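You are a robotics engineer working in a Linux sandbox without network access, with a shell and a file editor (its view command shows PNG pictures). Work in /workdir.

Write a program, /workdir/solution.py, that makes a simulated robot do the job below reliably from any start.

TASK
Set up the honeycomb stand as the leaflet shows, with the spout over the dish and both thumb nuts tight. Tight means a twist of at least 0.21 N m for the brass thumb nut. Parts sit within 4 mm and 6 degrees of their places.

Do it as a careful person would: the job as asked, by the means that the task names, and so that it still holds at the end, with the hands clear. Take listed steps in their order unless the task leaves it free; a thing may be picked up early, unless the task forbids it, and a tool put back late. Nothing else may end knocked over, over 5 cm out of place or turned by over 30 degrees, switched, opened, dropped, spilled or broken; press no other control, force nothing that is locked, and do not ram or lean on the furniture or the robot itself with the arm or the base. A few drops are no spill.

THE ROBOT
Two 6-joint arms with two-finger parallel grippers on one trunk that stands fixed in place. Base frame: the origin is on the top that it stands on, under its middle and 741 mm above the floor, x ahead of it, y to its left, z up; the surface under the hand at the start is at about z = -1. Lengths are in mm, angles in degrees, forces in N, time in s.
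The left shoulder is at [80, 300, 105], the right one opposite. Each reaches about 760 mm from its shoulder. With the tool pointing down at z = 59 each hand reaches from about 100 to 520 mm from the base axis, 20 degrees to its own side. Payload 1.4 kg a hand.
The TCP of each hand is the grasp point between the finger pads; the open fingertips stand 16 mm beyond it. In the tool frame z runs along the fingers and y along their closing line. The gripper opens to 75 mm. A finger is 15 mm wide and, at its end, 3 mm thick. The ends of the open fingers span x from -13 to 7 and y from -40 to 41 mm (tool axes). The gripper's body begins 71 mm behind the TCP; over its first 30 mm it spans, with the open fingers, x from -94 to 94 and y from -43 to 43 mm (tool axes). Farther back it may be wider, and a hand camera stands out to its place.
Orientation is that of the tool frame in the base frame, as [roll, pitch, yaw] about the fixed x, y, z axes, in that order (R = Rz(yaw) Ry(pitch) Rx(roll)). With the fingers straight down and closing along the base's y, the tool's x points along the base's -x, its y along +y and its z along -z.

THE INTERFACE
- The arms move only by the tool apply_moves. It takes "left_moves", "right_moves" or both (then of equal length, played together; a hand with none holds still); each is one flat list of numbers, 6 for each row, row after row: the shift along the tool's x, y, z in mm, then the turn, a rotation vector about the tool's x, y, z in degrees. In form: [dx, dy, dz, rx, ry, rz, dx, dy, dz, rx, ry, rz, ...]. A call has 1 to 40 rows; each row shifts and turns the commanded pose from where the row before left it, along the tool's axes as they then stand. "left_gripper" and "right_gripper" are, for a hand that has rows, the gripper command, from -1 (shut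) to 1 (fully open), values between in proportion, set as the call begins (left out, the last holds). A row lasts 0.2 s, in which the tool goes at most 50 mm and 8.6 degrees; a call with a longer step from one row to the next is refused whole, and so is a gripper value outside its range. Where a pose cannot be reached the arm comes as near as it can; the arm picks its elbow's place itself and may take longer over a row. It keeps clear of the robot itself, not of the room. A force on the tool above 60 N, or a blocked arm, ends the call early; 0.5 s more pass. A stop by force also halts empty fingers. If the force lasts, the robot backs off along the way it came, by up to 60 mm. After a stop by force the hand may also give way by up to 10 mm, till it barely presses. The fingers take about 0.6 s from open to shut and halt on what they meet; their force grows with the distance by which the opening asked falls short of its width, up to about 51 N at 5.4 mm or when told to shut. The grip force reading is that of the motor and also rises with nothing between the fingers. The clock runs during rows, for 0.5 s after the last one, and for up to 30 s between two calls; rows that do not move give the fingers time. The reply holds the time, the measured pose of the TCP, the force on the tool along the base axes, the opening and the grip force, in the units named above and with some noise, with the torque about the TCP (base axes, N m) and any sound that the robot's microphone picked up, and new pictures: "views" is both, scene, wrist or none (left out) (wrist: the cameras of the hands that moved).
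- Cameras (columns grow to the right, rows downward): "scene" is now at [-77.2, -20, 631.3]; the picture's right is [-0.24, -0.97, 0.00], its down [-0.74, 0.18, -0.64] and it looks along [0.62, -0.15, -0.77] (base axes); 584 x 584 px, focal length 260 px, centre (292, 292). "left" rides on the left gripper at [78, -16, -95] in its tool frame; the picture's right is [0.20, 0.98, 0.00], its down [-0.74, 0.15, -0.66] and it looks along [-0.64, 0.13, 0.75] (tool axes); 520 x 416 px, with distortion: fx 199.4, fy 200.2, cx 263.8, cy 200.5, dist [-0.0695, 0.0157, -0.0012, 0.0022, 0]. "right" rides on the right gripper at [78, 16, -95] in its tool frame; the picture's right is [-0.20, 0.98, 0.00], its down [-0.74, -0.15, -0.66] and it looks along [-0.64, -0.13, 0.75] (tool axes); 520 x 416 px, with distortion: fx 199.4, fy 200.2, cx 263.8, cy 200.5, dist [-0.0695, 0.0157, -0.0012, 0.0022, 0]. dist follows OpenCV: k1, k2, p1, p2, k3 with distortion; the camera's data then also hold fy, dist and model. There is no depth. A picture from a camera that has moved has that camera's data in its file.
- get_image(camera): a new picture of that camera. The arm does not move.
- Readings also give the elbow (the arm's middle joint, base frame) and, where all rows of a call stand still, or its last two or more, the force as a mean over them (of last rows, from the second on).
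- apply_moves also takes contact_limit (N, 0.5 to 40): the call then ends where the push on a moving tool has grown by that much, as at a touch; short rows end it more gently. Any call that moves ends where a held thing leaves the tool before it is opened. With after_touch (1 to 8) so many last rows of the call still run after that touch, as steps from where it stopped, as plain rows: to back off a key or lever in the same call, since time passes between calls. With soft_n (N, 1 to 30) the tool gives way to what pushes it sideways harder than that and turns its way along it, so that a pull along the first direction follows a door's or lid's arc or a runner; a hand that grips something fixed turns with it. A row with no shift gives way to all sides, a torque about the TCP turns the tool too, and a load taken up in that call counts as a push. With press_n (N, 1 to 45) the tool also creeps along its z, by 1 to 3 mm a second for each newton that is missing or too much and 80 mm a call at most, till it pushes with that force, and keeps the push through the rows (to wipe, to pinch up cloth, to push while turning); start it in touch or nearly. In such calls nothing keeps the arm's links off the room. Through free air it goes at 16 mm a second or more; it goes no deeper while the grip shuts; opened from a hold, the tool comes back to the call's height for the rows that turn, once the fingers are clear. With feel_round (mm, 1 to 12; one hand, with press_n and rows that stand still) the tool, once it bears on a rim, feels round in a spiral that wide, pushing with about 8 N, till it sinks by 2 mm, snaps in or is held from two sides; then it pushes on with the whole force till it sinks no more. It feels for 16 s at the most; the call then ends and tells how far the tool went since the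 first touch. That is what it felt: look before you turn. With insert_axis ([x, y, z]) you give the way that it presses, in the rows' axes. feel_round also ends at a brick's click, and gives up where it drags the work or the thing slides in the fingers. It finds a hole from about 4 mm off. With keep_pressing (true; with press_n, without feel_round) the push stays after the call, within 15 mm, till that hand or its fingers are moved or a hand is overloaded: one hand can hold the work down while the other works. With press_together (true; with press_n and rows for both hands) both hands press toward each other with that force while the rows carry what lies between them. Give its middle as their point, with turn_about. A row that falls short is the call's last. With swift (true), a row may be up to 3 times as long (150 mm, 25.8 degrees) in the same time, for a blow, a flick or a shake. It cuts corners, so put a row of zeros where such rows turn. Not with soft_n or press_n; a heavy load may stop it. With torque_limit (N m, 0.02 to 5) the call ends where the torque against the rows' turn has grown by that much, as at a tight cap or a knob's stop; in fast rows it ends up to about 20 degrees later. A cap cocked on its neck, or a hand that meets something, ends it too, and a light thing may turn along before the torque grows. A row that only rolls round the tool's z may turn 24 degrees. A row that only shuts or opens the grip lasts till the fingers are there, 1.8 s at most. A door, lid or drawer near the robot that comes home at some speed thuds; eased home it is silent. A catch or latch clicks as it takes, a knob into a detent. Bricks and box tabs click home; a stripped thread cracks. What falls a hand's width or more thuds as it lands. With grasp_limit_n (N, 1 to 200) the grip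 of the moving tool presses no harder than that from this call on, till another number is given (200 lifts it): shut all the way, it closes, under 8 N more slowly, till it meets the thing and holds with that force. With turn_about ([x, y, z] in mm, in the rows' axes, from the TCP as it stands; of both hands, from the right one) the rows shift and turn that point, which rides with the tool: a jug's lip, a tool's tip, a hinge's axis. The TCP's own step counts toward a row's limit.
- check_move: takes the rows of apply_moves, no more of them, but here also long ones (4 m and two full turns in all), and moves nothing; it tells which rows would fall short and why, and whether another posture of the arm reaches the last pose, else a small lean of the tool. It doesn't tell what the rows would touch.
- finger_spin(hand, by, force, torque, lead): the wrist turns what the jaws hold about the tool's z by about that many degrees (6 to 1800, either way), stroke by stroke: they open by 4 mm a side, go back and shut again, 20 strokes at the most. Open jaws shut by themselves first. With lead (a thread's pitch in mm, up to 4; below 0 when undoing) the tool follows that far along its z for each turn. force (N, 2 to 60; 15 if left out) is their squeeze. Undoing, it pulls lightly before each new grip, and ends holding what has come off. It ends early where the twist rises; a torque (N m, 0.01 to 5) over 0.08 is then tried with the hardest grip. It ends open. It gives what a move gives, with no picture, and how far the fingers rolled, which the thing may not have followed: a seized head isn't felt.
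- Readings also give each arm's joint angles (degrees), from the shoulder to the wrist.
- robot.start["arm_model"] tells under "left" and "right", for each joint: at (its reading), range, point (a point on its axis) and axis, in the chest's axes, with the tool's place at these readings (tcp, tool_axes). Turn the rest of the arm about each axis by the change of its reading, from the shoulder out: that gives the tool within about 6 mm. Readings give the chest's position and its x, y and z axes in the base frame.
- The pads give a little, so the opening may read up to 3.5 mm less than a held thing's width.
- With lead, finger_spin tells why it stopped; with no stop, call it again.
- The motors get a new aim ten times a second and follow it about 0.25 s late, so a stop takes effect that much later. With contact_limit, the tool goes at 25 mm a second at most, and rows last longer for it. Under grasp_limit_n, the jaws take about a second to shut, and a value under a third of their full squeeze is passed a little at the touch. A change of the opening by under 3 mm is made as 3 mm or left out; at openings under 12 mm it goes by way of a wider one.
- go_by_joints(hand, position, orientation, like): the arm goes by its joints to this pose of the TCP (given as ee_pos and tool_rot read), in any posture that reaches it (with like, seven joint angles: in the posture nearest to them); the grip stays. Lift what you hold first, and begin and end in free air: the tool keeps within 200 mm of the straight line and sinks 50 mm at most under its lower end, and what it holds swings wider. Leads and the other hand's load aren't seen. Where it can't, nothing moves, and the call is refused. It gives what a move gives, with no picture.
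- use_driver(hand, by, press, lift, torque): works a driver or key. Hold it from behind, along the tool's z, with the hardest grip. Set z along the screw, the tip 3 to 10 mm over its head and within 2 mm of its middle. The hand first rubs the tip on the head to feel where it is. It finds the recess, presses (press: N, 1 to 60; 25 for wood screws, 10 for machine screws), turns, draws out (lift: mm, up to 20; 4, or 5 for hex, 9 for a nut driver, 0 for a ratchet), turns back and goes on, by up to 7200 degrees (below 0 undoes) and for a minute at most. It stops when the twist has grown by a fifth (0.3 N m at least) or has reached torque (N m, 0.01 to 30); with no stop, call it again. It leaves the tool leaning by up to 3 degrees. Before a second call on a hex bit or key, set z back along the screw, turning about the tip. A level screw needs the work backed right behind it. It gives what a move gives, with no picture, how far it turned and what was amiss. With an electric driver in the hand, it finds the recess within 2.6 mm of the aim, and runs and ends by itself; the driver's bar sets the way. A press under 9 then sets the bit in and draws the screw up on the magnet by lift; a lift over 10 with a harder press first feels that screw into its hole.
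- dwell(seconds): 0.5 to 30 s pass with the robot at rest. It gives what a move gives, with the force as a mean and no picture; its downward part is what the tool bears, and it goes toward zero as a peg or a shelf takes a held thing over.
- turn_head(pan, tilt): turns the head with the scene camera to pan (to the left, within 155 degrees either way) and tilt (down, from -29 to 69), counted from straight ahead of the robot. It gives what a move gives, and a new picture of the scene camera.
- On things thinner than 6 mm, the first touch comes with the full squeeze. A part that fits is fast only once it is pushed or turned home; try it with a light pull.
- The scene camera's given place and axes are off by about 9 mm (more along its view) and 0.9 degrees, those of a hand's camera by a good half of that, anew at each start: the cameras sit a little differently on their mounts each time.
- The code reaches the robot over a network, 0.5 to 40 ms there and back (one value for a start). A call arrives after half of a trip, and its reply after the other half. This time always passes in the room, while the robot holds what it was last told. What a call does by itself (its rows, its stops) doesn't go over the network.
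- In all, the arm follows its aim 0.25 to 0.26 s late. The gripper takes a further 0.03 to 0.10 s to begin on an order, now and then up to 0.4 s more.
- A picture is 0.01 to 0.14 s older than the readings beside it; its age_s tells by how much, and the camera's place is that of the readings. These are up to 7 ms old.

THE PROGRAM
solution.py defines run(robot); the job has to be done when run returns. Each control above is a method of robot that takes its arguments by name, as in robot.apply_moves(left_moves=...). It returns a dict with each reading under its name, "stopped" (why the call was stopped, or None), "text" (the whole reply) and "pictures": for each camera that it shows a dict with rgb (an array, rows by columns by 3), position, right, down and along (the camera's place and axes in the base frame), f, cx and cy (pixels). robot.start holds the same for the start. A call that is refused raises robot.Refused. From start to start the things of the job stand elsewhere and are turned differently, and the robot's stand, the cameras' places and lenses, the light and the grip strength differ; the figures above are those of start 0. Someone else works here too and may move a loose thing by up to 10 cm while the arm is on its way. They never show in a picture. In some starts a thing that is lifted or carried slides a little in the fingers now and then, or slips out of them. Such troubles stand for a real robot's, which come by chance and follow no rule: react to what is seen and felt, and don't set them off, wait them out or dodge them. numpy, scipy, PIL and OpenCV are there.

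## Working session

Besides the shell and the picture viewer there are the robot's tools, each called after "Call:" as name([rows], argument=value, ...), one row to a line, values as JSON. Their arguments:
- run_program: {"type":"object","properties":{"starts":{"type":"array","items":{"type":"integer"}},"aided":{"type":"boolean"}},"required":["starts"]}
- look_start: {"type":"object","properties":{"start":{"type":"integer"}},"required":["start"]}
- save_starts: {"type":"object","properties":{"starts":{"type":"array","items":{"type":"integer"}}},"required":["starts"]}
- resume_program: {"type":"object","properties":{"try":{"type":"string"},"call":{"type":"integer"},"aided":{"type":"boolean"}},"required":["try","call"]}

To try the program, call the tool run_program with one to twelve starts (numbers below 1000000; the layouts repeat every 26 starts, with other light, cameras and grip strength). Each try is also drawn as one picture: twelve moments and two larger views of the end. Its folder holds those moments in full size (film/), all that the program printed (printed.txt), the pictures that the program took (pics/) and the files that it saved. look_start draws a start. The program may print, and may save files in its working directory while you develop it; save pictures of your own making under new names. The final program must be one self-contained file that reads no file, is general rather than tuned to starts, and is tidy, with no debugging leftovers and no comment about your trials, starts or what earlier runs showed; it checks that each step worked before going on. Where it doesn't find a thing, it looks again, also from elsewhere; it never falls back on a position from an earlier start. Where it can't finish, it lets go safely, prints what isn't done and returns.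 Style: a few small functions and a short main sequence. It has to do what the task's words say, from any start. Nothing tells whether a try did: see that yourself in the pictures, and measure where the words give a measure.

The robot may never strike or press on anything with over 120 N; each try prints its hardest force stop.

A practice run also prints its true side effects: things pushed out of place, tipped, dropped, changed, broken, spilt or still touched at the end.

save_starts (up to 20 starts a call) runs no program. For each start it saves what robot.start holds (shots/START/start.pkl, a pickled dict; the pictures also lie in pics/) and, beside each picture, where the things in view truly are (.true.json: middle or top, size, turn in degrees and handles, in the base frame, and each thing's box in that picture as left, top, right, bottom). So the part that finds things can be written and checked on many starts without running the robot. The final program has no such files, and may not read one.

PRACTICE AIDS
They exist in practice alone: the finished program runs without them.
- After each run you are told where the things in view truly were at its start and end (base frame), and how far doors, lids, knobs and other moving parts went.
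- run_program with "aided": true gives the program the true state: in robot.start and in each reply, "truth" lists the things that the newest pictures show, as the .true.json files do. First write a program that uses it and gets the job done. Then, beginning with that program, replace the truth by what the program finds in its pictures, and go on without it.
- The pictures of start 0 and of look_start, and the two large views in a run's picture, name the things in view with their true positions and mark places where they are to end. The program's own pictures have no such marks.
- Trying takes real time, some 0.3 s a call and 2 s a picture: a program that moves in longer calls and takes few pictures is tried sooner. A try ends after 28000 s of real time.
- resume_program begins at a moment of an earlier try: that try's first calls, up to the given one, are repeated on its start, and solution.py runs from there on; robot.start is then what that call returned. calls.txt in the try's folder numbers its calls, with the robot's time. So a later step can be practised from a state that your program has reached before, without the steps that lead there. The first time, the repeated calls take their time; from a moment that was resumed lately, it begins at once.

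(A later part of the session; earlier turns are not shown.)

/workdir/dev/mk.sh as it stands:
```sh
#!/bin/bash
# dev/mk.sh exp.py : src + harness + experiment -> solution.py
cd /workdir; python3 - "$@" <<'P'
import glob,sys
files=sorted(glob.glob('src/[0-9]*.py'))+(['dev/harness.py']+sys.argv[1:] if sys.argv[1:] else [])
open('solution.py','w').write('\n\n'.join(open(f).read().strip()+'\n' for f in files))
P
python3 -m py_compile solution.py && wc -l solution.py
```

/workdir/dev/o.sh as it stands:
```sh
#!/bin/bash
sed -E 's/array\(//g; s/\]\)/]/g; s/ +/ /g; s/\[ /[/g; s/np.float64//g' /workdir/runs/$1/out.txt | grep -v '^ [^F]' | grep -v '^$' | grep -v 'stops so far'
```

```bash
cd /workdir && ls && cat src/70_assembly.py
```

```text
__pycache__
bak
dev
pics
runs
shots
solution.py
src
start0
tmp
# ---------------------------------------------------------------- assembling

HOVER, SEAT, SOCKETS = 12, pose((-4, 0, 202)), pose([(110, 29, 9), (-110, 29, 9)], [180 * Z, 0 * Z])
CATCH, THREAD = 30, 2160  # a nut's turn till it has caught, and till it is down on the bar; the pitch is 1 mm
TIGHT, FIRM = 0.26, 0.45  # N m: the 0.21 asked plus the reading's noise, and the twist aimed at


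class Place:
    """Where a part belongs on another, how far it slides down to get there, and the spots that have to mate."""

    def __init__(self, shape, on, T, depth, marks, drops=(0,)):
        self.shape, self.on, self.T, self.depth, self.marks, self.drops = shape, on, T, depth, apply(T, marks), drops
        self.thing = None

    def middle(self):
        return apply(self.on.pose() @ self.T, self.shape.centre)

    def goals(self):
        """For each way the part can go in: its station, its final pose, and how far it has to slide by itself."""
        return {Station("goal", self.on.pose() @ self.T @ shifted(Z, drop) @ way, self.depth + HOVER - drop, drop / 3,
                        -CATCH * (self.shape is NUT)): (self.T @ way, drop) for way in self.shape.ways for drop in self.drops}


def around(r, z, *spots):
    return [(x + r * c, y + r * s, z) for x, y in spots or [(0, 0)] for c, s in circle(1)]


def leaflet(room):
    """The places of the parts, in the leaflet's order."""
    base, drops = room.all(BASE)[0], (0, 10, 20, 35, 50)
    return [Place(DISH, base, pose((0, -42, 27.5)), 7, around(32, 8)),
            *[Place(POST, base, T, 19, around(26, 22)) for T in SOCKETS],
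            Place(GUTTER, base, pose((0, 8, 75)), 138, around(8, 128, (104, 21), (-104, 21)), drops),
            Place(FRAME, base, pose((0, 29, 97)), 116, around(8, 106, (104, 0), (-104, 0)), drops),
            Place(BAR, base, pose((0, 29, 199)), 19, around(5, 18, (114, 0), (-114, 0)), (0, 5, 12)),
            *[Place(NUT, post, SEAT @ shifted(Z, THREAD / 360), 1, around(5, 1) + around(16, 24)) for post in room.all(POST)]]


class Fitting:
    """A held part over its place, watched by both hands."""

    def __init__(self, room, place):
        goals = place.goals()
        self.home, self.drop = goals[bring(room, place.thing, list(goals))]
        self.room, self.place, self.thing, self.arm, self.aside = room, place, place.thing, place.thing.on, (0, 0)

    def tool(self, height, turn=0):
        return self.place.on.pose() @ pose((*self.aside, height)) @ self.home @ turned(Z, turn) @ inv(self.thing.local())

    def miss(self):
        """How far the mating spots of the part are from where they end."""
        spots = self.place.marks - self.place.depth * Z
        return apply(inv(self.place.on.pose()) @ self.thing.pose() @ inv(self.home), spots) - spots

    def height(self):
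        return self.miss()[:, 2].mean()

    def measure(self, anew):
        """Finds how the part lies in the fingers and where the stand is; anew, the other hand picks new viewpoints."""
        room, arm, place = self.room, self.arm, self.place
        views = room.look(arm) if anew else room.look(*room.arms)
        avoid = sweep(arm, [self.tool(height, turn) for height in np.arange(0, place.depth, 35)
                            for turn in {0, -CATCH * (place.shape is NUT)}])
        whole, marks = apply(self.thing.pose(), place.shape.points), apply(place.on.pose(), place.marks)
        for points in (whole, marks, marks) * anew:
            views += watch(arm.other, points, views, avoid)
        base, *parts = room.stand()
        room.confirm(views, lying(base, 3, 1), *parts)
        room.confirm(views, self.thing, base, *parts)

    def settle(self, height):
        """Brings the part to rest over its place, and tells whether it got there. If not, it may have slid far in the fingers."""
        for _ in range(6):
            self.arm.anchor()
            self.arm.glide(self.tool(height), 3)
            astray = norm((self.miss() - (*self.aside, height)) * (1, 1, 0.25)).max()
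            if astray < 0.9:
                break
        self.thing.error.spread[:] = in_hand(self.thing.shape, 4 if astray < 3.5 else 12)
        return astray < 3.5

    def wiggle(self):
        """Presses on the part, harder each time, and turns it to and fro. Tells whether it sank."""
        height, angle = self.height(), 250 / norm(np.ptp(self.place.marks, axis=0))
        for effort in (0.6, 1):
            turns = effort * angle * np.array([0, 0.6, 0, -0.6, 0, 1, 0, -1, 0])
            self.arm.play(self.arm.solve(self.tool(height - 5 * effort, turns)), push=3 * effort)
            if self.height() < height - 2.5:
                return True
        return False

    def slide_in(self, attempt):
        """Lowers the part till it is held up. Tells whether it is then seen to be far enough in."""
        depth, aim, wiggles = self.place.depth, np.inf, 2
        if not self.settle(depth + 4):
            return False
        while aim > self.drop - 4:
            aim = max(self.height() - 11, self.drop - 4)
            self.arm.glide(self.tool(aim), 3.5)
            if self.height() < max(aim, self.drop) + 4:
                self.arm.anchor(0.4)
            elif wiggles and self.wiggle():
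                wiggles -= 1
            else:
                break
        enough = min(self.drop + min(depth / 2, 12 + 8 * attempt), depth - 2.5)
        if self.height() < enough:
            self.measure(False)
        return self.height() < enough + 1

    def catch_thread(self):
        """Presses the nut on the stud and turns it. Tells whether it then withstands a light pull."""
        arm = self.arm
        if not self.settle(3.5):
            return False
        for turn in (0, -CATCH):
            arm.glide(self.tool(-1, turn), 2, push=2.5)
        low = self.height()
        arm.glide(self.tool(10, -CATCH), 2)
        return self.height() < max(low + 4, 7)

    def insert(self, attempt):
        """Tells whether the part went in, and else draws it out. One that is stuck after a mishap stays, or the stand would come along."""
        arm, depth, screwed = self.arm, self.place.depth, self.place.shape is NUT
        try:
            if self.catch_thread() if screwed else self.slide_in(attempt):
                return True
            arm.glide(self.tool(depth + HOVER), 5)
            return False
        except Trouble:
            with contextlib.suppress(Trouble):
                arm.glide(self.tool(depth + HOVER), 5)
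            if arm.opening < EMPTY or self.height() > (7 if screwed else depth - 2):
                raise
            return True

    def join(self):
        """Tries to get the part in, each time a little farther from where the hole is seen, and lets go of it."""
        arm, place, pinch = self.arm, self.place, inv(self.thing.local())[:3, 3]
        travel(arm, arm.solve(self.tool(place.depth + HOVER)))
        for attempt in range(9):
            self.measure(attempt % 3 == 0)
            if norm(apply(self.thing.local(), pinch)) > 15:
                raise Trouble("it slid in the fingers")
            self.aside = apply(turned(Z, 137.5 * attempt), X * attempt ** 0.5)[:2]
            if self.insert(attempt):
                release(arm)
                self.thing.put(self.home, place.on, (0.3, 0.25) if place.shape in (POST, NUT) else (1, 0.6))
                return back_off(arm)
        raise Trouble("it does not go in")


def nut_grip(nut, lean, turns):
    """Tool poses that pinch a nut with the very fingertips, clear of the bar."""
    slant = pose(4 * np.sin(np.radians(lean)) * X, (180 - lean) * Y)
    return pose(nut.middle() + 3 * Z) @ turned(Z, turns) @ slant @ pose((-1.5, 0, -11.5))


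def longest_stroke(room, nut):
    """The arm, its lean, and the first and last bearing of the longest turn that it can give the nut."""
    turns, strokes = np.arange(720, 0, -2.5), []
    for arm, lean in itertools.product(room.arms, range(-60, 76, 5)):
        q = arm.solve(shifted(Z, -3) @ nut_grip(nut, lean, turns))
        centres, radii = arm.spheres(q, 46)
        spare = arm_gaps(centres, radii, room.placed(nut), [arm.other.body(arm.other.berth)])
        free = (arm.leeway(q) > 2.5) & (spare > 0.06 * norm(centres - nut.middle())[:, :-1]).all(1)
        stretch = turns[max(np.split(np.arange(len(turns)), np.flatnonzero(~free)), key=len)[1:]]
        if len(stretch) > 6:
            half = min(np.ptp(stretch), 125) / 2
            strokes.append((half - abs(lean) / 100, arm, lean, stretch.mean() + half, stretch.mean() - half))
    if not strokes:
        raise Trouble("no hand can turn it")
    return best_of(strokes)


def fingerholds(arm, nut, avoid):
    """Tool poses that set the fingertips on the base, clear of all else and of the given spheres. The best come first."""
    room, base, n = arm.room, arm.room.all(BASE)[0], 12000
    spots = apply(base.pose(), RNG.uniform((-138, -67, 28), (138, 67, 28), (n, 3)))
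    tools = pose(spots, RNG.uniform(-1, 1, (n, 3)) * (50, 50, 0)) @ turned(Z, RNG.uniform(0, 360, n)) @ pose(16 * Z, 180 * X)
    tools, spare = tools[arm.leeway(arm.solve(tools)) > 5], 25
    for height, opening in ((0, 12), (LIFT, arm.opening)):
        q = arm.solve(shifted(Z, height) @ tools)
        gap = arm_gaps(*arm.spheres(q, opening), room.placed(None if height else base), [np.vstack(avoid) + (0, 0, 0, 20)])
        spare = np.minimum(spare, gap.min(1) * (arm.leeway(q, opening) > 4))
    merit = spare + norm(tools[:, :2, 3] - nut.middle()[:2]) / 12 - 10 * tools[:, 2, 2]
    return tools[[k for k in np.argsort(-merit) if spare[k] > 10]]


def steady(arm, nut, avoid):
    """Presses on the base, lest the stand turn along with the nut. Tells whether the hand can get there."""
    for T in fingerholds(arm, nut, avoid)[:2]:
        with contextlib.suppress(NoWay):
            travel(arm, arm.solve(shifted(Z, LIFT) @ T), 12)
            arm.glide(T, 5)
            arm.play([arm.goal] * 3, push=6)
            if abs(arm.pose()[2, 3] - T[2, 3]) > 10:
                raise Trouble("the hand does not rest on the base")
            return True
    return False


def spin(arm, path, force):
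    """Grips the nut and turns it. Tells whether it got stiff."""
    grip(arm, 28, force)
    try:
        arm.play(path, torque_limit=(TIGHT + FIRM) / 2)
    except Trouble as stop:
        if "torque" not in str(stop):
            raise
        return True
    return False


def cinch(arm, path):
    """Grips the nut and turns it in small steps, reading the twist at rest against that of the open hand. Tells whether it
    got tight. Where the twist is slow to grow, less than the firm one will do, as the stand may begin to turn along."""
    def step(q):
        arm.play([q] * 3)
        return arm.torque[2]

    friction, twists, wanted = np.median([step(q) for q in path[1:4]]), [0, 0], FIRM
    grip(arm, 28)
    for q in path[4:]:
        twists.append(step(q) - friction)
        borne = np.median(twists[-3:])
        wanted -= 0.015 * (borne > TIGHT)
        if borne > max(wanted, TIGHT):
            print(f"thumb nut: tight at {borne:.2f} N m")
            return True
    return False


def tighten(room, nut):
    """Screws the nut down stroke by stroke. Once it gets stiff or ought to be down, it is cinched and its twist is measured."""
    arm, lean, first, last = longest_stroke(room, nut)

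    def arc(a, b, step, lift=0):
        return arm.solve(shifted(Z, lift) @ nut_grip(nut, lean, np.linspace(a, b, int(abs(b - a) / step) + 2)))

    park(arm.other)
    bearing, down, tight = first, False, False
    travel(arm, arm.solve(nut_grip(nut, lean, (first + last) / 2) @ shifted(Z, -20)), 46)
    steadied = steady(arm.other, nut, [arm.body(q, 46) for q in (arm.goal, *arc(first, last, 15))])
    views = room.look(arm)
    arm.play(arc((first + last) / 2, first, 5, 6))
    room.confirm(views + room.look(arm), nut, *[thing for thing in room.stand() if thing is not nut])
    for _ in range(int(1.5 * THREAD / (first - last)) + 4):
        arm.trim = -arm.slack.value
        arm.play(arc(bearing, first, 7.8, 3))
        arm.anchor()
        arm.play(arc(first, first, 1))
        left, begun = 360 * (nut.local() - SEAT)[2, 3], arm.pose()
        if down:
            tight, down = cinch(arm, arc(first, max(last, first - 85), 2)), False
        else:
            step, force = (3, 200) if left < first - last + 400 else (7.8, 20)
            down = spin(arm, arc(first, last, step), force) or left < 1
        turn = twist(arm.pose() @ inv(begun))[5]
        arm.send([arm.aim], 46)
        bearing = first + turn
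        nut.put(shifted(Z, max(turn, -left) / 360) @ nut.local(), nut.on)
        if tight:
            nut.put(SEAT, nut.on)
            if steadied:
                arm.other.glide(shifted(Z, LIFT) @ arm.other.pose(), 5)
            return back_off(arm)
    raise Trouble("it does not get tight")


def inspect(room, place):
    """Checks that a part sits in its place, from more sides if in doubt. The gutter may droop till the frame is on it."""
    thing, views = place.thing, room.look(*room.arms)
    home, spread = thing.local(), thing.error.spread
    for arm in (None, *room.arms):
        if arm:
            views += watch(arm, apply(thing.pose(), thing.shape.points), views[2:])
        quality = room.refit(views, thing.doubt(2, 2, 4, 2, 2, 2), *[t for t in room.stand() if t is not thing])
        seen, shift = thing.pose(), thing.middle() - apply(place.on.pose() @ home, thing.shape.centre)
        tilt = norm(thing.error.value[3:5 + bool(thing.shape.period)])
        thing.put(home, place.on, spread)
        if quality > 0.65 and norm(shift) < 4.5 and tilt < (8 if thing.shape is GUTTER else 5):
            return
    if thing.shape is not NUT:
        thing.put(seen)
    thing.missing = quality <= 0.55
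    raise Trouble("it does not sit right")


def find_groove(room, post):
    """Looks at a post's top from close by, to tell which side its groove is on. Gives how clearly a stud shows, and the pose."""
    views = []
    for arm in sorted(2 * room.arms, key=lambda a: abs(norm(a.seat[:3, 3] - post.middle()) - 380)):
        if len(views) < 2 + fallen(post):
            park(arm.other)
            views += watch(arm, apply(post.pose(), POST_TOP.edges[:, :3]), views)
    room.confirm(views, lying(post, 3, 3))
    ways = post.pose() @ turned(Z, (0, 180))
    post.put(max(ways, key=lambda T: fit(views, [Thing(POST_TOP, T)], room.things, rounds=[0])[0]))
    stud = Thing(STUD, post.pose())
    strengths = edge_terms(views, [stud], room.things, [stud.error], 0)[2][:, 0]
    return strengths.sum() / (len(strengths) + 5), post.pose()


def fallen(thing):
    return thing.pose()[2, 2] < 0.7


def find_top(room, post):
    """Of a fallen post, either end may be the top."""
    first = find_groove(room, post)
    if fallen(post):
        post.put(post.pose() @ pose(192 * Z, 180 * X))
        post.put(*best_of([first, find_groove(room, post)]))


def make_way(room, thing):
    """If the posts will bar the way to a part once they stand, moves it to where both hands can get at it."""
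    later, base = copy.copy(room), room.all(BASE)[0]
    later.things = [t for t in room.things if t.shape is not POST] + [Thing(POST, base.pose() @ T) for T in SOCKETS]
    cost, start = Plan(later, thing, [], []).exact, Station("start", thing.pose(), LIFT)
    if cost(start).min() > Plan(room, thing, [], []).exact(start).min() + 8:
        later.things += room.all(POST)
        spots = [Station("table", T, LIFT) for T in free_spots(later, thing)]
        for spot in spots:
            spot.cost = np.minimum(cost(spot).min(1), 20).sum()
        put_down(thing, bring(room, thing, spots).T)


def install(room, place):
    """Gets a part to sit in its place."""
    if not place.thing or place.thing.on is not place.on:
        free = [thing for thing in room.all(place.shape) if thing not in room.stand()]
        place.thing = min(free, key=lambda thing: (not thing.on, norm(thing.middle() - place.middle())))
        if place.shape is POST and not place.thing.on:
            find_top(room, place.thing)
        Fitting(room, place).join()
    if place.shape is NUT:
        tighten(room, place.thing)
    inspect(room, place)


def run(robot):
    room, left = Room(robot), None
    try:
        room.explore()
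        for thing in room.all(GUTTER, FRAME, BAR, NUT):
            persist(room, make_way, thing)
        left = leaflet(room)
        while left:
            persist(room, install, left[0])
            left.pop(0)
    except Trouble as trouble:
        print(f"Not done ({trouble}):", ", ".join(place.shape.name for place in left) if left else "all of it")
    withdraw(room)
```

```bash
cd /workdir && grep -n steady runs/046_start304/out.txt | head; cat dev/w.sh; cat dev/res.sh; cat dev/s.sh; cat tmp/full.py | head -150
```

```text
10:[509 1284s 84r]  steady True left 11.5 [-83.1 -69.3 45.6] [-1.0, 1.4, 7.8]
22:[658 1615s 632r]  steady True left 11.8 [-87.8 -71.4 47.1] [-0.2, 0.4, 0.2]
27:[679 1673s 704r]  steady True left 11.8 [-109.5 -78.5 47.2] [0.0, 0.9, 0.5]
#!/bin/bash
/workdir/dev/o.sh $1 | awk -F'[[ ]' "\$2>=$2 && \$2<=$3" | sed -E 's/ [0-9]+s [0-9]+r//; s/\.0\]/]/g; s/comb frame/frame/' | cut -c1-${4:-120}
#!/bin/bash
# dev/res.sh RUN call steps | dev/res.sh (no resume)
cd /workdir; if [ -z "$1" ]; then R="None,9"; else R="('$1',$2),${3:-9}"; fi
sed -i "s|^RESUME,STEPS=.*|RESUME,STEPS=$R|" tmp/full.py; dev/mk.sh tmp/full.py
#!/bin/bash
# summary of a batch
for d in /workdir/runs/$1_start*; do r=$(basename $d); echo "== $r $(grep -c notin $d/out.txt) notin, $(grep -c 'wiggle True' $d/out.txt)/$(grep -c wiggle $d/out.txt) wiggles"; /workdir/dev/o.sh $r | grep -E 'PRINT|FINAL|Error|TEXT [^s]|found' | sed -E 's/ [0-9]+r\]/]/; s/approached as far as the arm can: row [0-9]+//; s/; the commanded pose is now the measured one//; s/\.0\b//g' | cut -c1-${2:-250}; done
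_run=run
def brief(a): return '['+' '.join(f'{v:.1f}' for v in np.ravel(a))+']'
def tru(sh): return ' '.join(f'{brief(t[1])}y{t[3]:.0f}t{t[4]}' for t in truth({'comb frame':'frame'}.get(sh.name,sh.name)) if abs(t[1][0])<150 and abs(t[1][1])<90)
def wrap(owner,name,after):
    old=owner[name] if isinstance(owner,dict) else getattr(owner,name)
    def f(*a,**k):
        r=old(*a,**k); after(r,*a); return r
    owner.__setitem__(name,f) if isinstance(owner,dict) else setattr(owner,name,f)
def instrument():
    G=globals(); G['print']=lambda *a:log('PRINT',*a)
    def dump(r,s,views,*things):
        k=0
        while os.path.exists(f'fit_{SPY.n}_{k}.pkl'): k+=1
        pickle.dump((s,views,things,SPY.truth,r),open(f'fit_{SPY.n}_{k}.pkl','wb'))
    Q=[]; wrap(Room,'refit',lambda r,*a:Q.append(r))
    oc=Room.confirm
    def confirm(s,views,*things):
        T=things[0].local()
        try: oc(s,views,*things)
        finally: dump(0,s,views,*things); log(' conf',things[0].shape.name,len(views),brief(Q[-1:]),brief(apply(things[0].local(),things[0].shape.centre)-apply(T,things[0].shape.centre)),f'{norm(twist(inv(T)@things[0].local())[3:]):.1f}')
    Room.confirm=confirm
    oi=inspect
    def ins(room,place):
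        orf=Room.refit
        def rf(s,views,*things,**k):
            r=orf(s,views,*things,**k); dump(r,s,views,*things); log(' insp',len(views),f'{r:.1f}',brief(things[0].error.value),tru(place.shape)); return r
        Room.refit=rf
        try: oi(room,place)
        finally: Room.refit=orf
    G['inspect']=ins
    wrap(G,'take',lambda r,arm,t,g,w,k=np.eye(4):log(" took",brief(twist(k)[[1,3]])*int(norm(twist(k))>0),arm.hand,arm.opening,brief(twist(inv(t.local()))[:3])))
    wrap(G,'fit',lambda r,v,t,*a:log(' top',len(v),brief(r)) if t[0].shape is POST_TOP else 0)
    wrap(G,'put_down',lambda r,t,T:log(' put down'))
    wrap(Fitting,'settle',lambda r,s,h:log(' settled',brief(s.miss().mean(0)),tru(s.thing.shape)))
    for n in ('slide_in','catch_thread'): wrap(Fitting,n,lambda r,s,*a:log(' IN' if r else ' notin',brief(s.miss().mean(0)),tru(s.thing.shape),f'drop{s.drop}'*bool(s.drop)))
    wrap(Fitting,'wiggle',lambda r,s:log(' wiggle',r,brief(s.miss().mean(0)),tru(s.thing.shape)))
    wrap(G,'longest_stroke',lambda r,*a:log(' stroke',r[0].hand,r[1],r[2]-r[3]))
    wrap(G,'search',lambda r,t,*a:log(' found',t.shape.name,brief(t.middle()),f'up{t.pose()[2,2]:.0f}') if SPY.n>70 else 0)
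    wrap(G,'steady',lambda r,arm,*a:log(' steady',r,arm.hand,arm.opening,brief(apply(inv(arm.room.all(BASE)[0].pose()),arm.pose()[:3,3])),SPY.last[arm.hand+'_force']))
    ocn=cinch
    def cn(arm,path):
        op=Arm.play; L=[]; b=arm.pose()
        def pl(s,p,*a,**k):
            op(s,p,*a,**k,**({'views':'wrist'} if len(L)%2==0 else {})); r=SPY.last; h=arm.hand
            n=[t for t in SPY.truth if 'nut' in t['name'] and norm(np.array(t['centre'])-r[h+'_ee_pos'])<45]
            L.append((twist(s.pose()@inv(b))[5],s.torque[2],n[0]['yaw'] if n and len(L)%2==0 else np.nan,*r[h+'_force'],r[h+'_grip_force']))
        Arm.play=pl
        try: r=ocn(arm,path)
        finally: Arm.play=op
        np.save(f'cinch_{SPY.n}.npy',np.array(L)); log('CINCH',len(L),f'{r:.2f}'); return r
    G['cinch']=cn
    osv=Room.survey
    def sv(s,views,*a): pickle.dump((s,views,a),open(f'survey_{SPY.n}.pkl','wb')); osv(s,views,*a)
    Room.survey=sv
    wrap(G,'leaflet',lambda r,room:G.update(LEFT=r))
    oin=install
    def inst(room,place): save(room,place.shape.name,left=LEFT); oin(room,place)
    G['install']=inst
def finish(room):
    seen={}
    if SPY.truth:
        b=room.all(BASE)[0].middle(); room.glance(float(np.degrees(np.arctan2(b[1],b[0]+80))),50)
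        log('FINAL',' | '.join(sh.name[-4:]+' '+tru(sh) for sh in (DISH,POST,GUTTER,FRAME,BAR,NUT)))
def run(robot):
    instrument(); rooms=[]
    try:
        if RESUME:
            d=resume(robot,*RESUME); room=d['room']; globals()['LEFT']=left=d['left']; rooms.append(room)
            for _ in range(min(STEPS,len(left))): persist(room,install,left[0]); left.pop(0)
            withdraw(room)
        else:
            wrap(Room,'explore',lambda r,s:rooms.append(s)); _run(Spy(robot))
        finish(rooms[0])
    except Exception: log(traceback.format_exc())
RESUME,STEPS=('044_start304',478),9
```

```bash
cd /workdir && dev/w.sh 046_start304 478 700 200; python dev/r.py 046_start304 500 512; python dev/r.py 046_start304 618 645; cat dev/r.py; cat tmp/bm.py tmp/cn.py
```

```text
[478] checkpoint thumb nut
[482] conf thumb nut 1 [1.4] [-0.3 -0.5 0] 0.2
[489] conf thumb nut 1 [1] [1.1 0.7 -3] 0.4
[489] took right 27.0 [-0.7 3.7 16.6]
[494] conf base 2 [1.2] [1.7 -0.1 0] 0.0
[494] conf thumb nut 2 [1.1] [-0.3 0.1 0.5] 0.4
[496] settled [-0.4 0.3 2.2] [-114.0 28.3 219]y120t0 [114.3 29.0 226]y-29t1
[499] IN [-0.8 1.9 1.3] [-114.4 26.9 219]y120t0 [114.7 28.2 225]y-58t1 
[502] stroke right 60 125.0
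[509] steady True left 11.5 [-83.1 -69.3 45.6] [-1.0, 1.4, 7.8]
[512] conf thumb nut 2 [1.3] [0.3 0.2 -0] 0.1
[604] STOP stopped in row 4 (right hand): the torque grew by the amount asked; the commanded pose is now the measured one
[604] TEXT stopped in row 4 (right hand): the torque grew by the amount asked; the commanded pose is now the measured one
[641] PRINT thumb nut: tight at 0.33 N m
[641] CINCH 32 1.00
[645] insp 2 0.8 [0.7 -0.3 -8.1 -0.3 0.4 -0] [-113.9 27.7 219]y121t0 [112.4 29.7 219]y-57t0
[647] insp 3 1.2 [-12.6 -1.4 -1.1 -3.7 -3.4 -1.3] [-113.9 27.7 219]y121t0 [112.4 29.7 219]y-57t0
[649] insp 4 1.1 [-13.5 2.7 0.2 -0.6 -0.7 -2.4] [-113.9 27.7 219]y121t0 [112.4 29.7 219]y-57t0
[649] PRINT thumb nut: it does not sit right
[652] checkpoint thumb nut
[652] stroke right 60 125.0
[658] steady True left 11.8 [-87.8 -71.4 47.1] [-0.2, 0.4, 0.2]
[661] conf thumb nut 2 [0.6] [-0.8 -0.1 -0.6] 0.7
[664] PRINT thumb nut: the fingers did not get hold of it
[673] checkpoint thumb nut
[673] stroke right 55 125.0
[679] steady True left 11.8 [-109.5 -78.5 47.2] [0.0, 0.9, 0.5]
[682] conf thumb nut 2 [0.5] [0.0 0.0 0] 0.0
[682] PRINT thumb nut: the thumb nut is not where it was
500 apply r 2 {} [183.2, 134.0, 231.7] [79, 25, 0, 53, 70, 109, 25] F [0.4, 0.4, -0.7] w 27.0 57.0  
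501 apply r 1 {'gripper': 0.09} [183.1, 133.9, 231.6] [79, 25, 0, 54, 70, 109, 25] F [0.1, 0.8, 0.7] w 40.9 0.1  
502 apply r 6 {} [170.7, 121.4, 253.1] [80, 24, 0, 49, 75, 109, 26] F [-0.1, 2.0, 0.1] w 40.9 0.1  
503 apply l 37 {} [221.7, 631.5, 326.8] [-65, 11, 0, 48, 81, 88, 0] F [0.4, -1.4, -0.8] w 45.8 0.1  
504 apply r 12 {} [196.6, 160.2, 370.0] [71, 8, 0, 65, 40, 94, 38] F [1.1, 2.5, 2.5] w 40.9 0.1  
505 apply r 11 {'gripper': 0.23} [179.6, 118.2, 238.9] [73, -4, 0, 100, 25, 88, -2] F [0.0, -1.8, -2.2] w 46.0 0.1  
506 apply l 16 {} [441.7, 381.1, 181.1] [-26, 18, 0, 77, 72, 69, 60] F [-1.8, -1.4, -0.5] w 45.8 0.1  
507 apply l 15 {'gripper': -0.68} [398.8, 133.6, 76.8] [5, 24, 0, 100, 64, 52, 108] F [-0.1, 0.9, 0.2] w 11.8 0.0  
508 apply l 8 {} [399.7, 132.5, 47.6] [5, 27, 0, 104, 57, 52, 109] F [0.4, 0.7, 2.2] w 11.7 0.1  
509 apply l 3 {} [399.8, 133.6, 46.0] [5, 27, 0, 104, 57, 53, 108] F [-1.0, 1.4, 7.8] w 11.5 0.1  
510 apply r 1 {'views': 'wrist'} [179.4, 117.5, 238.4] [73, -4, 0, 100, 25, 88, -2] F [0.7, -0.9, -0.1] w 46.0 0.0  
511 apply r 14 {} [185.6, 134.7, 247.1] [58, 33, 0, 45, 85, 30, -70] F [-3.1, -2.9, -1.7] w 46.0 0.2  
512 apply r 1 {'views': 'wrist'} [185.5, 134.7, 247.3] [58, 33, 0, 45, 85, 30, -70] F [-0.7, -1.2, -0.8] w 46.0 0.1  
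618 apply r 3 {'views': 'wrist'} [185.1, 132.7, 226.7] [60, 14, 0, 80, 46, 38, -43] F [0.7, 0.5, 0.1] w 26.8 57.5  
619 apply r 3 {} [185.3, 132.7, 226.2] [60, 13, 0, 82, 44, 39, -41] F [1.3, 1.4, -0.4] w 26.8 57.1  
620 apply r 3 {'views': 'wrist'} [185.2, 132.8, 225.9] [60, 12, 0, 84, 42, 41, -39] F [0.6, -0.7, 1.3] w 26.8 56.9  
621 apply r 3 {} [185.3, 132.9, 225.9] [60, 11, 0, 85, 40, 42, -37] F [0.8, -0.8, 2.1] w 26.8 56.8  
622 apply r 3 {'views': 'wrist'} [185.2, 132.7, 225.6] [61, 10, 0, 87, 37, 44, -34] F [1.8, 0.6, 1.5] w 26.8 57.3  
623 apply r 3 {} [184.9, 132.9, 225.4] [61, 9, 0, 89, 35, 46, -32] F [1.4, -0.1, 0.6] w 26.8 56.6  
624 apply r 3 {'views': 'wrist'} [184.9, 132.9, 224.9] [62, 8, 0, 90, 34, 48, -30] F [1.4, 0.2, 1.7] w 26.8 57.4  
625 apply r 3 {} [184.2, 133.6, 224.9] [62, 7, 0, 91, 32, 50, -28] F [0.7, -0.1, 1.3] w 26.8 57.8  
626 apply r 3 {'views': 'wrist'} [183.5, 134.0, 224.8] [63, 6, 0, 92, 31, 52, -26] F [0.8, -0.8, 1.8] w 26.8 56.7  
627 apply r 3 {} [182.6, 134.5, 224.3] [64, 5, 0, 93, 29, 54, -25] F [0.5, 0.0, 0.4] w 26.8 56.7  
628 apply r 3 {'views': 'wrist'} [182.2, 134.7, 224.1] [64, 5, 0, 94, 28, 56, -23] F [0.8, 0.0, 1.1] w 26.8 57.2  
629 apply r 3 {} [181.7, 135.0, 224.0] [65, 4, 0, 95, 27, 58, -21] F [0.3, 1.0, 0.9] w 26.8 57.0  
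630 apply r 3 {'views': 'wrist'} [181.4, 134.9, 223.9] [65, 3, 0, 96, 26, 60, -20] F [0.6, 0.1, 0.9] w 26.8 56.9  
631 apply r 3 {} [180.6, 135.8, 223.7] [66, 3, 0, 97, 25, 62, -18] F [0.4, 1.1, 1.9] w 26.8 56.4  
632 apply r 3 {'views': 'wrist'} [180.2, 135.9, 223.6] [67, 2, 0, 97, 24, 64, -16] F [-1.1, 0.5, 0.3] w 26.8 56.5  
633 apply r 3 {} [179.8, 135.8, 223.3] [68, 2, 0, 98, 24, 66, -15] F [0.4, 1.8, 0.0] w 26.8 57.0  
634 apply r 3 {'views': 'wrist'} [178.8, 135.1, 223.3] [68, 1, 0, 99, 23, 68, -14] F [1.2, 1.4, 0.4] w 26.8 57.0  
635 apply r 3 {} [179.2, 135.5, 223.2] [69, 1, 0, 99, 23, 71, -12] F [0.5, 2.4, 0.1] w 26.8 56.6  
636 apply r 3 {'views': 'wrist'} [178.8, 136.2, 223.0] [70, 1, 0, 100, 22, 73, -11] F [0.5, 1.6, 0.1] w 26.8 57.2  
637 apply r 3 {} [179.0, 136.3, 222.9] [70, 0, 0, 100, 22, 75, -9] F [-0.9, 2.0, -0.2] w 26.8 57.4  
638 apply r 3 {'views': 'wrist'} [178.4, 137.1, 222.8] [71, 0, 0, 100, 22, 78, -8] F [-0.5, 0.3, 0.6] w 26.8 56.9  
639 apply r 3 {} [177.6, 137.5, 222.7] [72, 0, 0, 100, 22, 79, -7] F [0.2, 0.6, 1.4] w 26.8 56.9  
640 apply r 3 {'views': 'wrist'} [177.9, 137.9, 222.6] [73, 0, 0, 100, 21, 82, -5] F [-0.2, 0.7, -0.6] w 26.8 57.0  
641 apply r 3 {} [177.8, 138.2, 222.8] [73, 0, 0, 100, 21, 85, -4] F [-0.7, 0.3, 0.3] w 26.8 56.8  
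642 apply r 1 {'gripper': 0.23} [182.0, 135.6, 222.8] [73, 0, 0, 100, 21, 87, -3] F [0.3, 0.6, 0.4] w 45.9 0.1  
643 apply l 9 {} [403.9, 128.8, 107.6] [5, 23, 0, 98, 66, 48, 107] F [-0.7, -0.2, -1.1] w 11.8 0.0  
644 apply r 6 {} [176.7, 113.4, 238.7] [73, -5, 0, 101, 26, 86, -3] F [0.6, 1.7, 0.8] w 45.9 0.0  
645 apply l 1 {'views': 'wrist'} [404.2, 129.2, 107.3] [4, 23, 0, 98, 66, 48, 107] F [0.2, -0.8, -0.3] w 11.8 0.1  
645 apply r 1 {'views': 'wrist'} [176.5, 113.5, 238.6] [73, -5, 0, 101, 26, 86, -3] F [1.2, 0.4, 1.5] w 45.9 0.0  
exec(open('/workdir/dev/lib.py').read())
R=replies(sys.argv[1])
for n in range(int(sys.argv[2]),int(sys.argv[3])+1):
    name,kw,r=R[n]; hs=[h for h in SIDE if h+'_moves' in kw or kw.get('hand')==h]
    for h in hs: print(n,name[:5],h[0],len(kw.get(h+'_moves',[]))//6,{k.replace(h+'_',''):(round(v,2) if isinstance(v,float) else v) for k,v in kw.items() if not isinstance(v,list)},r[h+'_ee_pos'],np.round(r[h+'_joint angles']).astype(int).tolist(),'F',r[h+'_force'],'w',r[h+'_gripper_width'],r[h+'_grip_force'],(r['stopped'] or '')[:60],r.get('sound',''))
exec(open('/workdir/dev/lib.py').read())
for run in sys.argv[1:]:
    R=replies(run); last=None; print(run)
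    for n,(name,kw,r) in R.items():
        b=[t for t in r.get('truth',[]) if 'stand base' in t['name']]
        if b:
            v=np.r_[b[0]['centre'],b[0]['yaw'],b[0]['tilt']]
            if last is None or np.abs(v-last).max()>1.5:
                h=([h for h in SIDE if h+'_moves' in kw]+['left'])[0]
                print(' ',n,v,h,r[h+'_force'],r[h+'_wrist_torque'],r[h+'_gripper_width']); last=v
import glob,sys,numpy as np
for f in sorted(glob.glob(f'/workdir/runs/{sys.argv[1]}*/cinch_*.npy')):
    L=np.load(f); y=L[:,2]; k=np.flatnonzero(~np.isnan(y)); k=k[k>=2]
    print(f.split('/')[-2][-3:],f.split('_')[-1][:-4],'G%.0f'%L[-1,6],'T',' '.join(f'{100*v:.0f}' for v in L[:,1]))
    if len(k): print('      hand/nut',' '.join(f'{L[2,0]-L[i,0]:.0f}/{(y[k[0]]-y[i]+180)%360-180:.0f}' for i in k[1::max(1,len(k)//7)]))
```

```bash
cd /workdir && cat src/30_arms.py src/45_room.py
```

```text
# ---------------------------------------------------------------- the arms

MOUNT = {"left": euler((76.7, -15.6, -95), (-41.05, 0, 78.3)), "right": euler((76.7, 15.6, -95), (-41.05, 0, 101.7))}
MIRROR = {"left": 1, "right": np.array([-1, 1, 1, 1, -1, -1])}
PARKED, FAR_BACK = np.array([(65, 12, -42, 80, 0, 0), (130, 45, -64, 60, 0, 0)], float)
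LEVERS = np.array([8, 8, 7, 4.5, 3.5, 2.5])  # about how many mm the hand moves per degree of each joint
STIFFNESS = np.radians([80, 80, 80, 10, 10, 10]) * 1000  # N mm per degree
GRAIN = np.repeat((0.1, 0.01), 3)  # the robot rounds its rows to this
EMPTY = 0.8  # a narrower grip holds nothing
PLAY, SLACK = np.array([0.11, 0, 0, 0, 0, 0]), np.array([0.1, 0.06, 0.06, 0.1, 0.12, 0.15])


class Stance:
    """An arm's readings while it rests, and how far off they are in postures like this one."""

    def __init__(self, arm, q):
        self.arm, self.q, self.slack = arm, q, arm.slack

    def joints(self):
        q = self.q + self.arm.offsets.value + self.slack.value
        return q + sag(q)


class Arm:
    """One arm with its calibration. Joint angles are true ones, unless they are called read or aimed."""

    def __init__(self, room, hand):
        self.room, self.hand, self.seat = room, hand, pose((60, 300 * SIDE[hand], 0))
        self.foot, self.offsets = Unknown(10, 1.2), Unknown(0.1, 0.7, 0.7, 2.5, 2.5, 2.5)
        self.mount, self.slack = Unknown(3, 3, 5, 0.4, 0.4, 0.4), Unknown(*SLACK)
        self.aim = self.goal = self.reading(room.robot.start)
        self.command = frames(hand, self.aim)[6]
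        self.stance, self.trim, self.mishaps = Stance(self, self.aim), np.zeros(6), []
        self.note(room.robot.start)

    @property
    def other(self):
        return next(arm for arm in self.room.arms if arm is not self)

    @property
    def berth(self):
        return self.room.parking * MIRROR[self.hand]

    @property
    def load(self):
        return next((thing for thing in self.room.things if thing.on is self), None)

    def reading(self, reply):
        return angles(self.hand, euler(reply[self.hand + "_ee_pos"], reply[self.hand + "_tool_rot"]))

    def note(self, reply):
        self.read, self.opening = self.reading(reply), reply[self.hand + "_gripper_width"]
        self.torque = reply[self.hand + "_wrist_torque"]
        self.stance = Stance(self, np.clip(self.stance.q, self.read - PLAY, self.read + PLAY))

    def stand(self):
        return self.seat @ self.foot.pose() @ inv(self.seat)

    def frames(self, q):
        return self.stand() @ frames(self.hand, q)

    def solve(self, T):
        return angles(self.hand, inv(self.stand()) @ T)

    def leeway(self, q, opening=None):
        """Postures in which something went wrong count as close to a limit. Given an opening, the robot's guard is one too."""
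        read = q - self.offsets.value
        limits = [leeway(read)] + [1.2 + norm((q - bad) * LEVERS) / 25 for bad in self.mishaps]
        return np.min(limits if opening is None else limits + [1 + guard(self.hand, read, opening) / 3], 0)

    def worry(self, q):
        """What speaks against a posture: the limits and the mishaps that are near it."""
        return 3 * np.exp(-np.abs(self.leeway(q)) / 5) + sum(3 * np.exp(-norm((q - bad) * LEVERS) / 80) for bad in self.mishaps)

    def pose(self):
        return self.frames(self.stance.joints())[6]

    def chain(self, view):
        """The tool's pose when the view was taken, and how each unknown moves it."""
        stance = view.stances[self]
        F = self.frames(stance.joints())
        moves = joint_screws(F)
        return F[6], {self.foot: screws(self.seat @ self.foot.pose()), self.offsets: moves, stance.slack: moves}

    def spheres(self, q, opening, load=None):
        """Centres and radii: the load, the hand, then the links from the wrist back to the shoulder."""
        F = self.frames(q)
        bodies = [(6, apply(load.local(), load.shape.points), np.full(len(load.shape.points), 2))] if load else []
        bodies += [(6, *hand_spheres(self.hand, opening))] + [(k, LIMBS[k][:, :3], LIMBS[k][:, 3]) for k in (3, 2, 1, 0)]
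        return (np.concatenate([apply(F[..., k, :, :], centres) for k, centres, _ in bodies], -2),
                np.concatenate([radii for _, _, radii in bodies]))

    def body(self, q=None, opening=None, load=None):
        """The spheres that the other arm must keep out of."""
        centres, radii = self.spheres(self.stance.joints() if q is None else q, opening or self.opening, load)
        return np.c_[centres, radii + 8]

    def strain(self, q):
        """How far the springy joints must be aimed beyond q to bear one newton, at the load or else at the fingertips."""
        F, load = self.frames(q), self.load
        point = apply(F[6], apply(load.local(), load.shape.centre) if load else 16 * Z)
        return np.degrees(np.r_[Z, np.cross(point, Z)] @ joint_screws(F)) / STIFFNESS

    def weigh(self):
        """Judges the load's weight from how far the joints give."""
        usual, strain = self.load.shape.weight, self.strain(self.goal)
        extra = strain @ (self.aim - self.read - usual * strain) / (strain @ strain + 3 / usual ** 2)
        self.load.weight = usual + np.clip(extra, -0.4 * usual, 0.4 * usual)

    def send(self, aims, opening=None, **options):
        """Aims at one set of joint angles per row."""
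        self.room.busy = self
        if opening is not None:
            options[self.hand + "_gripper"] = float(np.clip(opening / 37.5 - 1, -1, 1))
        aims = np.vstack([self.aim, np.clip(aims, *(RANGE + (0.7, -0.7)).T)])
        sizes = [norm(step.reshape(2, 3)) / (47, 8.1) for step in steps(self.hand, aims)]
        aims = np.vstack([np.linspace(a, b, int(size.max()) + 2)[1:] for a, b, size in zip(aims, aims[1:], sizes)])
        for part in np.array_split(aims, (len(aims) + 39) // 40):
            rows, command = [], self.command
            for T in frames(self.hand, part)[:, 6]:
                rows += ((twist(inv(command) @ T) / GRAIN).round() * GRAIN).tolist()
                command = command @ pose(rows[-6:-3], rows[-3:])
            reply = self.room.call("apply_moves", **{self.hand + "_moves": rows}, **options)
            self.aim, self.command = part[-1], command
            if reply["stopped"] or "out of reach" in reply["text"]:
                self.halt(reply)
                raise Trouble(reply["stopped"] or "out of reach")

    def halt(self, reply):
        """Aims the arm at where it stands, as its aim is not known after a call that ended early."""
        self.aim, self.command = self.read, frames(self.hand, self.read)[6]
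        self.goal, self.trim = self.stance.joints(), np.zeros(6)
        with contextlib.suppress(Trouble):
            self.room.call("go_by_joints", hand=self.hand, position=reply[self.hand + "_ee_pos"],
                           orientation=reply[self.hand + "_tool_rot"], like=reply[self.hand + "_joint angles"])

    def play(self, path, opening=None, push=0, **options):
        """Moves through joint angles, bearing the load's weight less a push."""
        path, load = np.array(path), self.load
        aims = path - sag(path) - self.offsets.value + self.trim
        if load or push:
            aims += [((load.weight if load else 0) - push) * self.strain(q) for q in path]
        self.goal = path[-1]
        self.send(aims, opening, **options)
        if load and self.opening < EMPTY:
            raise Trouble("it slipped out of the fingers")

    def anchor(self, share=0.7):
        """From now on, makes up for how far the arm has come to rest from its goal."""
        miss = np.clip(self.trim + share * (self.goal - self.stance.joints()), -2.5, 2.5) - self.trim
        self.trim, self.goal = self.trim + miss, self.goal - miss

    def glide(self, T, mm=8, **options):
        """Moves the tool in a straight line, as far as it gets."""
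        path = self.solve(line(self.frames(self.goal)[6], T, mm))
        within = np.minimum.accumulate(self.leeway(path)) > -4
        self.play(path[within] if within.any() else [self.goal], **options)
        if not within.all():
            raise Trouble("out of reach")


def steps(hand, q):
    """The rows that lead through joint angles."""
    T = frames(hand, q)[:, 6]
    return np.array([twist(step) for step in inv(T[:-1]) @ T[1:]])


def ramp(a, b, mm=40):
    """Joint angles that ease from a to b."""
    size = norm(steps("left", np.linspace(a, b, 9)).reshape(-1, 2, 3)).max(0) / (mm, mm / 5.5)
    return a + np.outer(0.5 - 0.5 * np.cos(np.linspace(0, np.pi, int(12.5 * size.max()) + 3)[1:]), b - a)
# ---------------------------------------------------------------- the room

SURVEY = np.array([(0, -10, -15, 80, 0, 0), (-5, 5, -30, 75, -30, -105), (-25, -10, -5, 65, 65, -100),
                   (-45, -5, -15, 75, -25, -105), (-65, -10, -25, 85, 5, -80), (-70, -20, 0, 80, 25, 105),
                   (-30, -15, -13, 85, -10, 10), (65, -15, -15, 75, 0, 105), (70, 15, -30, 75, -70, -105),
                   (65, -5, -15, 80, -35, -90), (25, -10, -5, 85, -40, -90)], float)
GROUPS = (LEAFLET, BASE, FRAME), (BLOCK, BAR, GUTTER), (DISH, NUT, NUT), (POST, POST)


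class Room:
    """The robot and what it knows of its surroundings."""

    def __init__(self, robot):
        self.robot, self.head, self.parking, self.busy = robot, Unknown(7, 0.6), PARKED, None
        self.arms = [Arm(self, hand) for hand in SIDE]
        self.things = [Thing(PLATE, arm.seat) for arm in self.arms]

    def call(self, control, **arguments):
        try:
            reply = getattr(self.robot, control)(**arguments)
        except self.robot.Refused as refusal:
            raise Trouble(str(refusal)) from None
        for arm in self.arms:
            arm.note(reply)
        return reply

    def all(self, *shapes):
        return [thing for thing in self.things if thing.shape in shapes]

    def stand(self):
        """The base and the parts that are on it."""
        return self.all(BASE) + [thing for thing in self.things if isinstance(thing.on, Thing)]

    def placed(self, without=None):
        """What the arms must keep out of."""
        behind = [(max(t.pose() @ LEAFLET.ways, key=lambda T: norm(apply(T, UNSEEN.centre))), UNSEEN) for t in self.all(LEAFLET)]
        return behind + [(t.pose(), t.shape) for t in self.things if t is not without and t.on not in self.arms]

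    def look(self, *arms):
        reply = self.call("apply_moves", views="wrist", **{arm.hand + "_moves": [0] * 6 for arm in arms})
        return [View(reply["pictures"][arm.hand], self.arms, arm) for arm in arms]

    def glance(self, pan, tilt):
        reply = self.call("turn_head", pan=pan, tilt=tilt)
        return [View(reply["pictures"]["scene"], self.arms, mount=self.head)]

    def refit(self, views, thing, *others):
        """Corrects the things' poses and the arms' readings. Gives how well the first thing fits, with what it bears."""
        loose = thing.error.spread >= 2
        thing.error.mean = loose * thing.error.value
        if loose.any() and len(views) > 1:
            hop(views, thing, self.things, slacks(views))
        fits, counts = fit(views, [thing, *others], self.things, slacks(views))
        counts[1:] *= np.array([other.on is thing for other in others], bool)
        return np.average(fits, weights=counts) if counts.sum() > 15 else 1

    def confirm(self, views, thing, *others):
        """Like refit, but insists that the thing is there."""
        free = [t.error for t in (thing, *others)] + slacks(views)
        before = [u.value for u in free]
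        if self.refit(views, thing, *others) < 0.55:
            restore(free, before)
            thing.missing = thing.on not in self.arms
            raise Trouble(f"the {thing.shape.name} is not where it was")

    def rise(self):
        """Lifts both hands straight up from where they start, leaning them no more than needed."""
        for arm in self.arms:
            F = frames(arm.hand, arm.aim)
            leaning = F[6] @ turned(F[1, :3, 1] @ F[6, :3, :3], -np.arange(60))
            q = angles(arm.hand, shifted(Z, np.linspace(0, 330 - F[6, 2, 3], 16))[:, None] @ leaning)
            arm.play(q[np.arange(16), (leeway(q) > 0).argmax(1)])
            arm.play(ramp(arm.goal, SURVEY[-1] * MIRROR[arm.hand]))

    def look_round(self, share=0):
        """Pictures the table from all sides and high above. With a share, the hands stop that much short of each spot."""
        views, spots = self.glance(0, 58), np.vstack([SURVEY[0], SURVEY[1:] - share * np.diff(SURVEY, axis=0)])
        for arm in self.arms:
            for q in [] if arm.load else spots * MIRROR[arm.hand]:
                arm.slack = Unknown(*SLACK)
                arm.play(ramp(arm.goal, q), 75)
                views += self.look(arm)
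            views += self.glance(25 * SIDE[arm.hand], 50)
        return views

    def survey(self, views, groups, unknowns=()):
        """Looks for each group of things in turn, and calibrates the unknowns on all that is found. The base is checked each time."""
        pairs, free = landmarks(views), [*unknowns, *slacks(views)]
        for tolerance in (20, 12, 8, 5, 3, 2, 1.4, 1, 1, 0.8):
            advance(free, np.linalg.solve(*landmark_terms(pairs, free, tolerance)))
        known = [thing for thing in self.things if thing not in sum(groups, [])]
        for group in groups:
            for thing in group:
                search(thing, views, [t for t in known if not (t.on and thing.shape is BASE)])
                known.append(thing)
                if thing.shape is FRAME and not self.all(CRADLE):
                    known.append(Thing(CRADLE, shifted(Z, -6) @ thing.pose()))
            loose = [lying(t, 5, 3 if t.shape is POST else 1) for t in known if not t.on and t.shape not in (PLATE, LEAFLET)]
            fits = fit(views, loose, known, free, lambda more: landmark_terms(pairs, more, 0.8), (0.16, 0.16, 0, 0))[0]
        for thing in dict.fromkeys(sum(groups, self.all(BASE))):
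            quality = dict(zip(loose, fits)).get(thing, 1)
            thing.missing = (askew(views, thing, known, quality) if thing.missing and quality < 0.7 else quality) < 0.5
        self.things = known
        for arm in self.arms:
            arm.goal = arm.stance.joints()

    def explore(self):
        """Calibrates arms and cameras, and finds everything on the table."""
        self.rise()
        groups = [[Thing(shape) for shape in group] for group in GROUPS]
        self.survey(self.look_round(), groups, [u for arm in self.arms for u in (arm.foot, arm.offsets, arm.mount)] + [self.head])

    def find_missing(self):
        """Looks round for what is missing, and again from elsewhere. A doubtful match is left to the closer look before the grasp."""
        views = []
        for share in (0, 0.35, 0.7):
            missing = [thing for thing in self.things if thing.missing]
            if missing:
                views += self.look_round(share)
                self.survey(views, [missing])
        for thing in self.things:
            thing.missing = False
```

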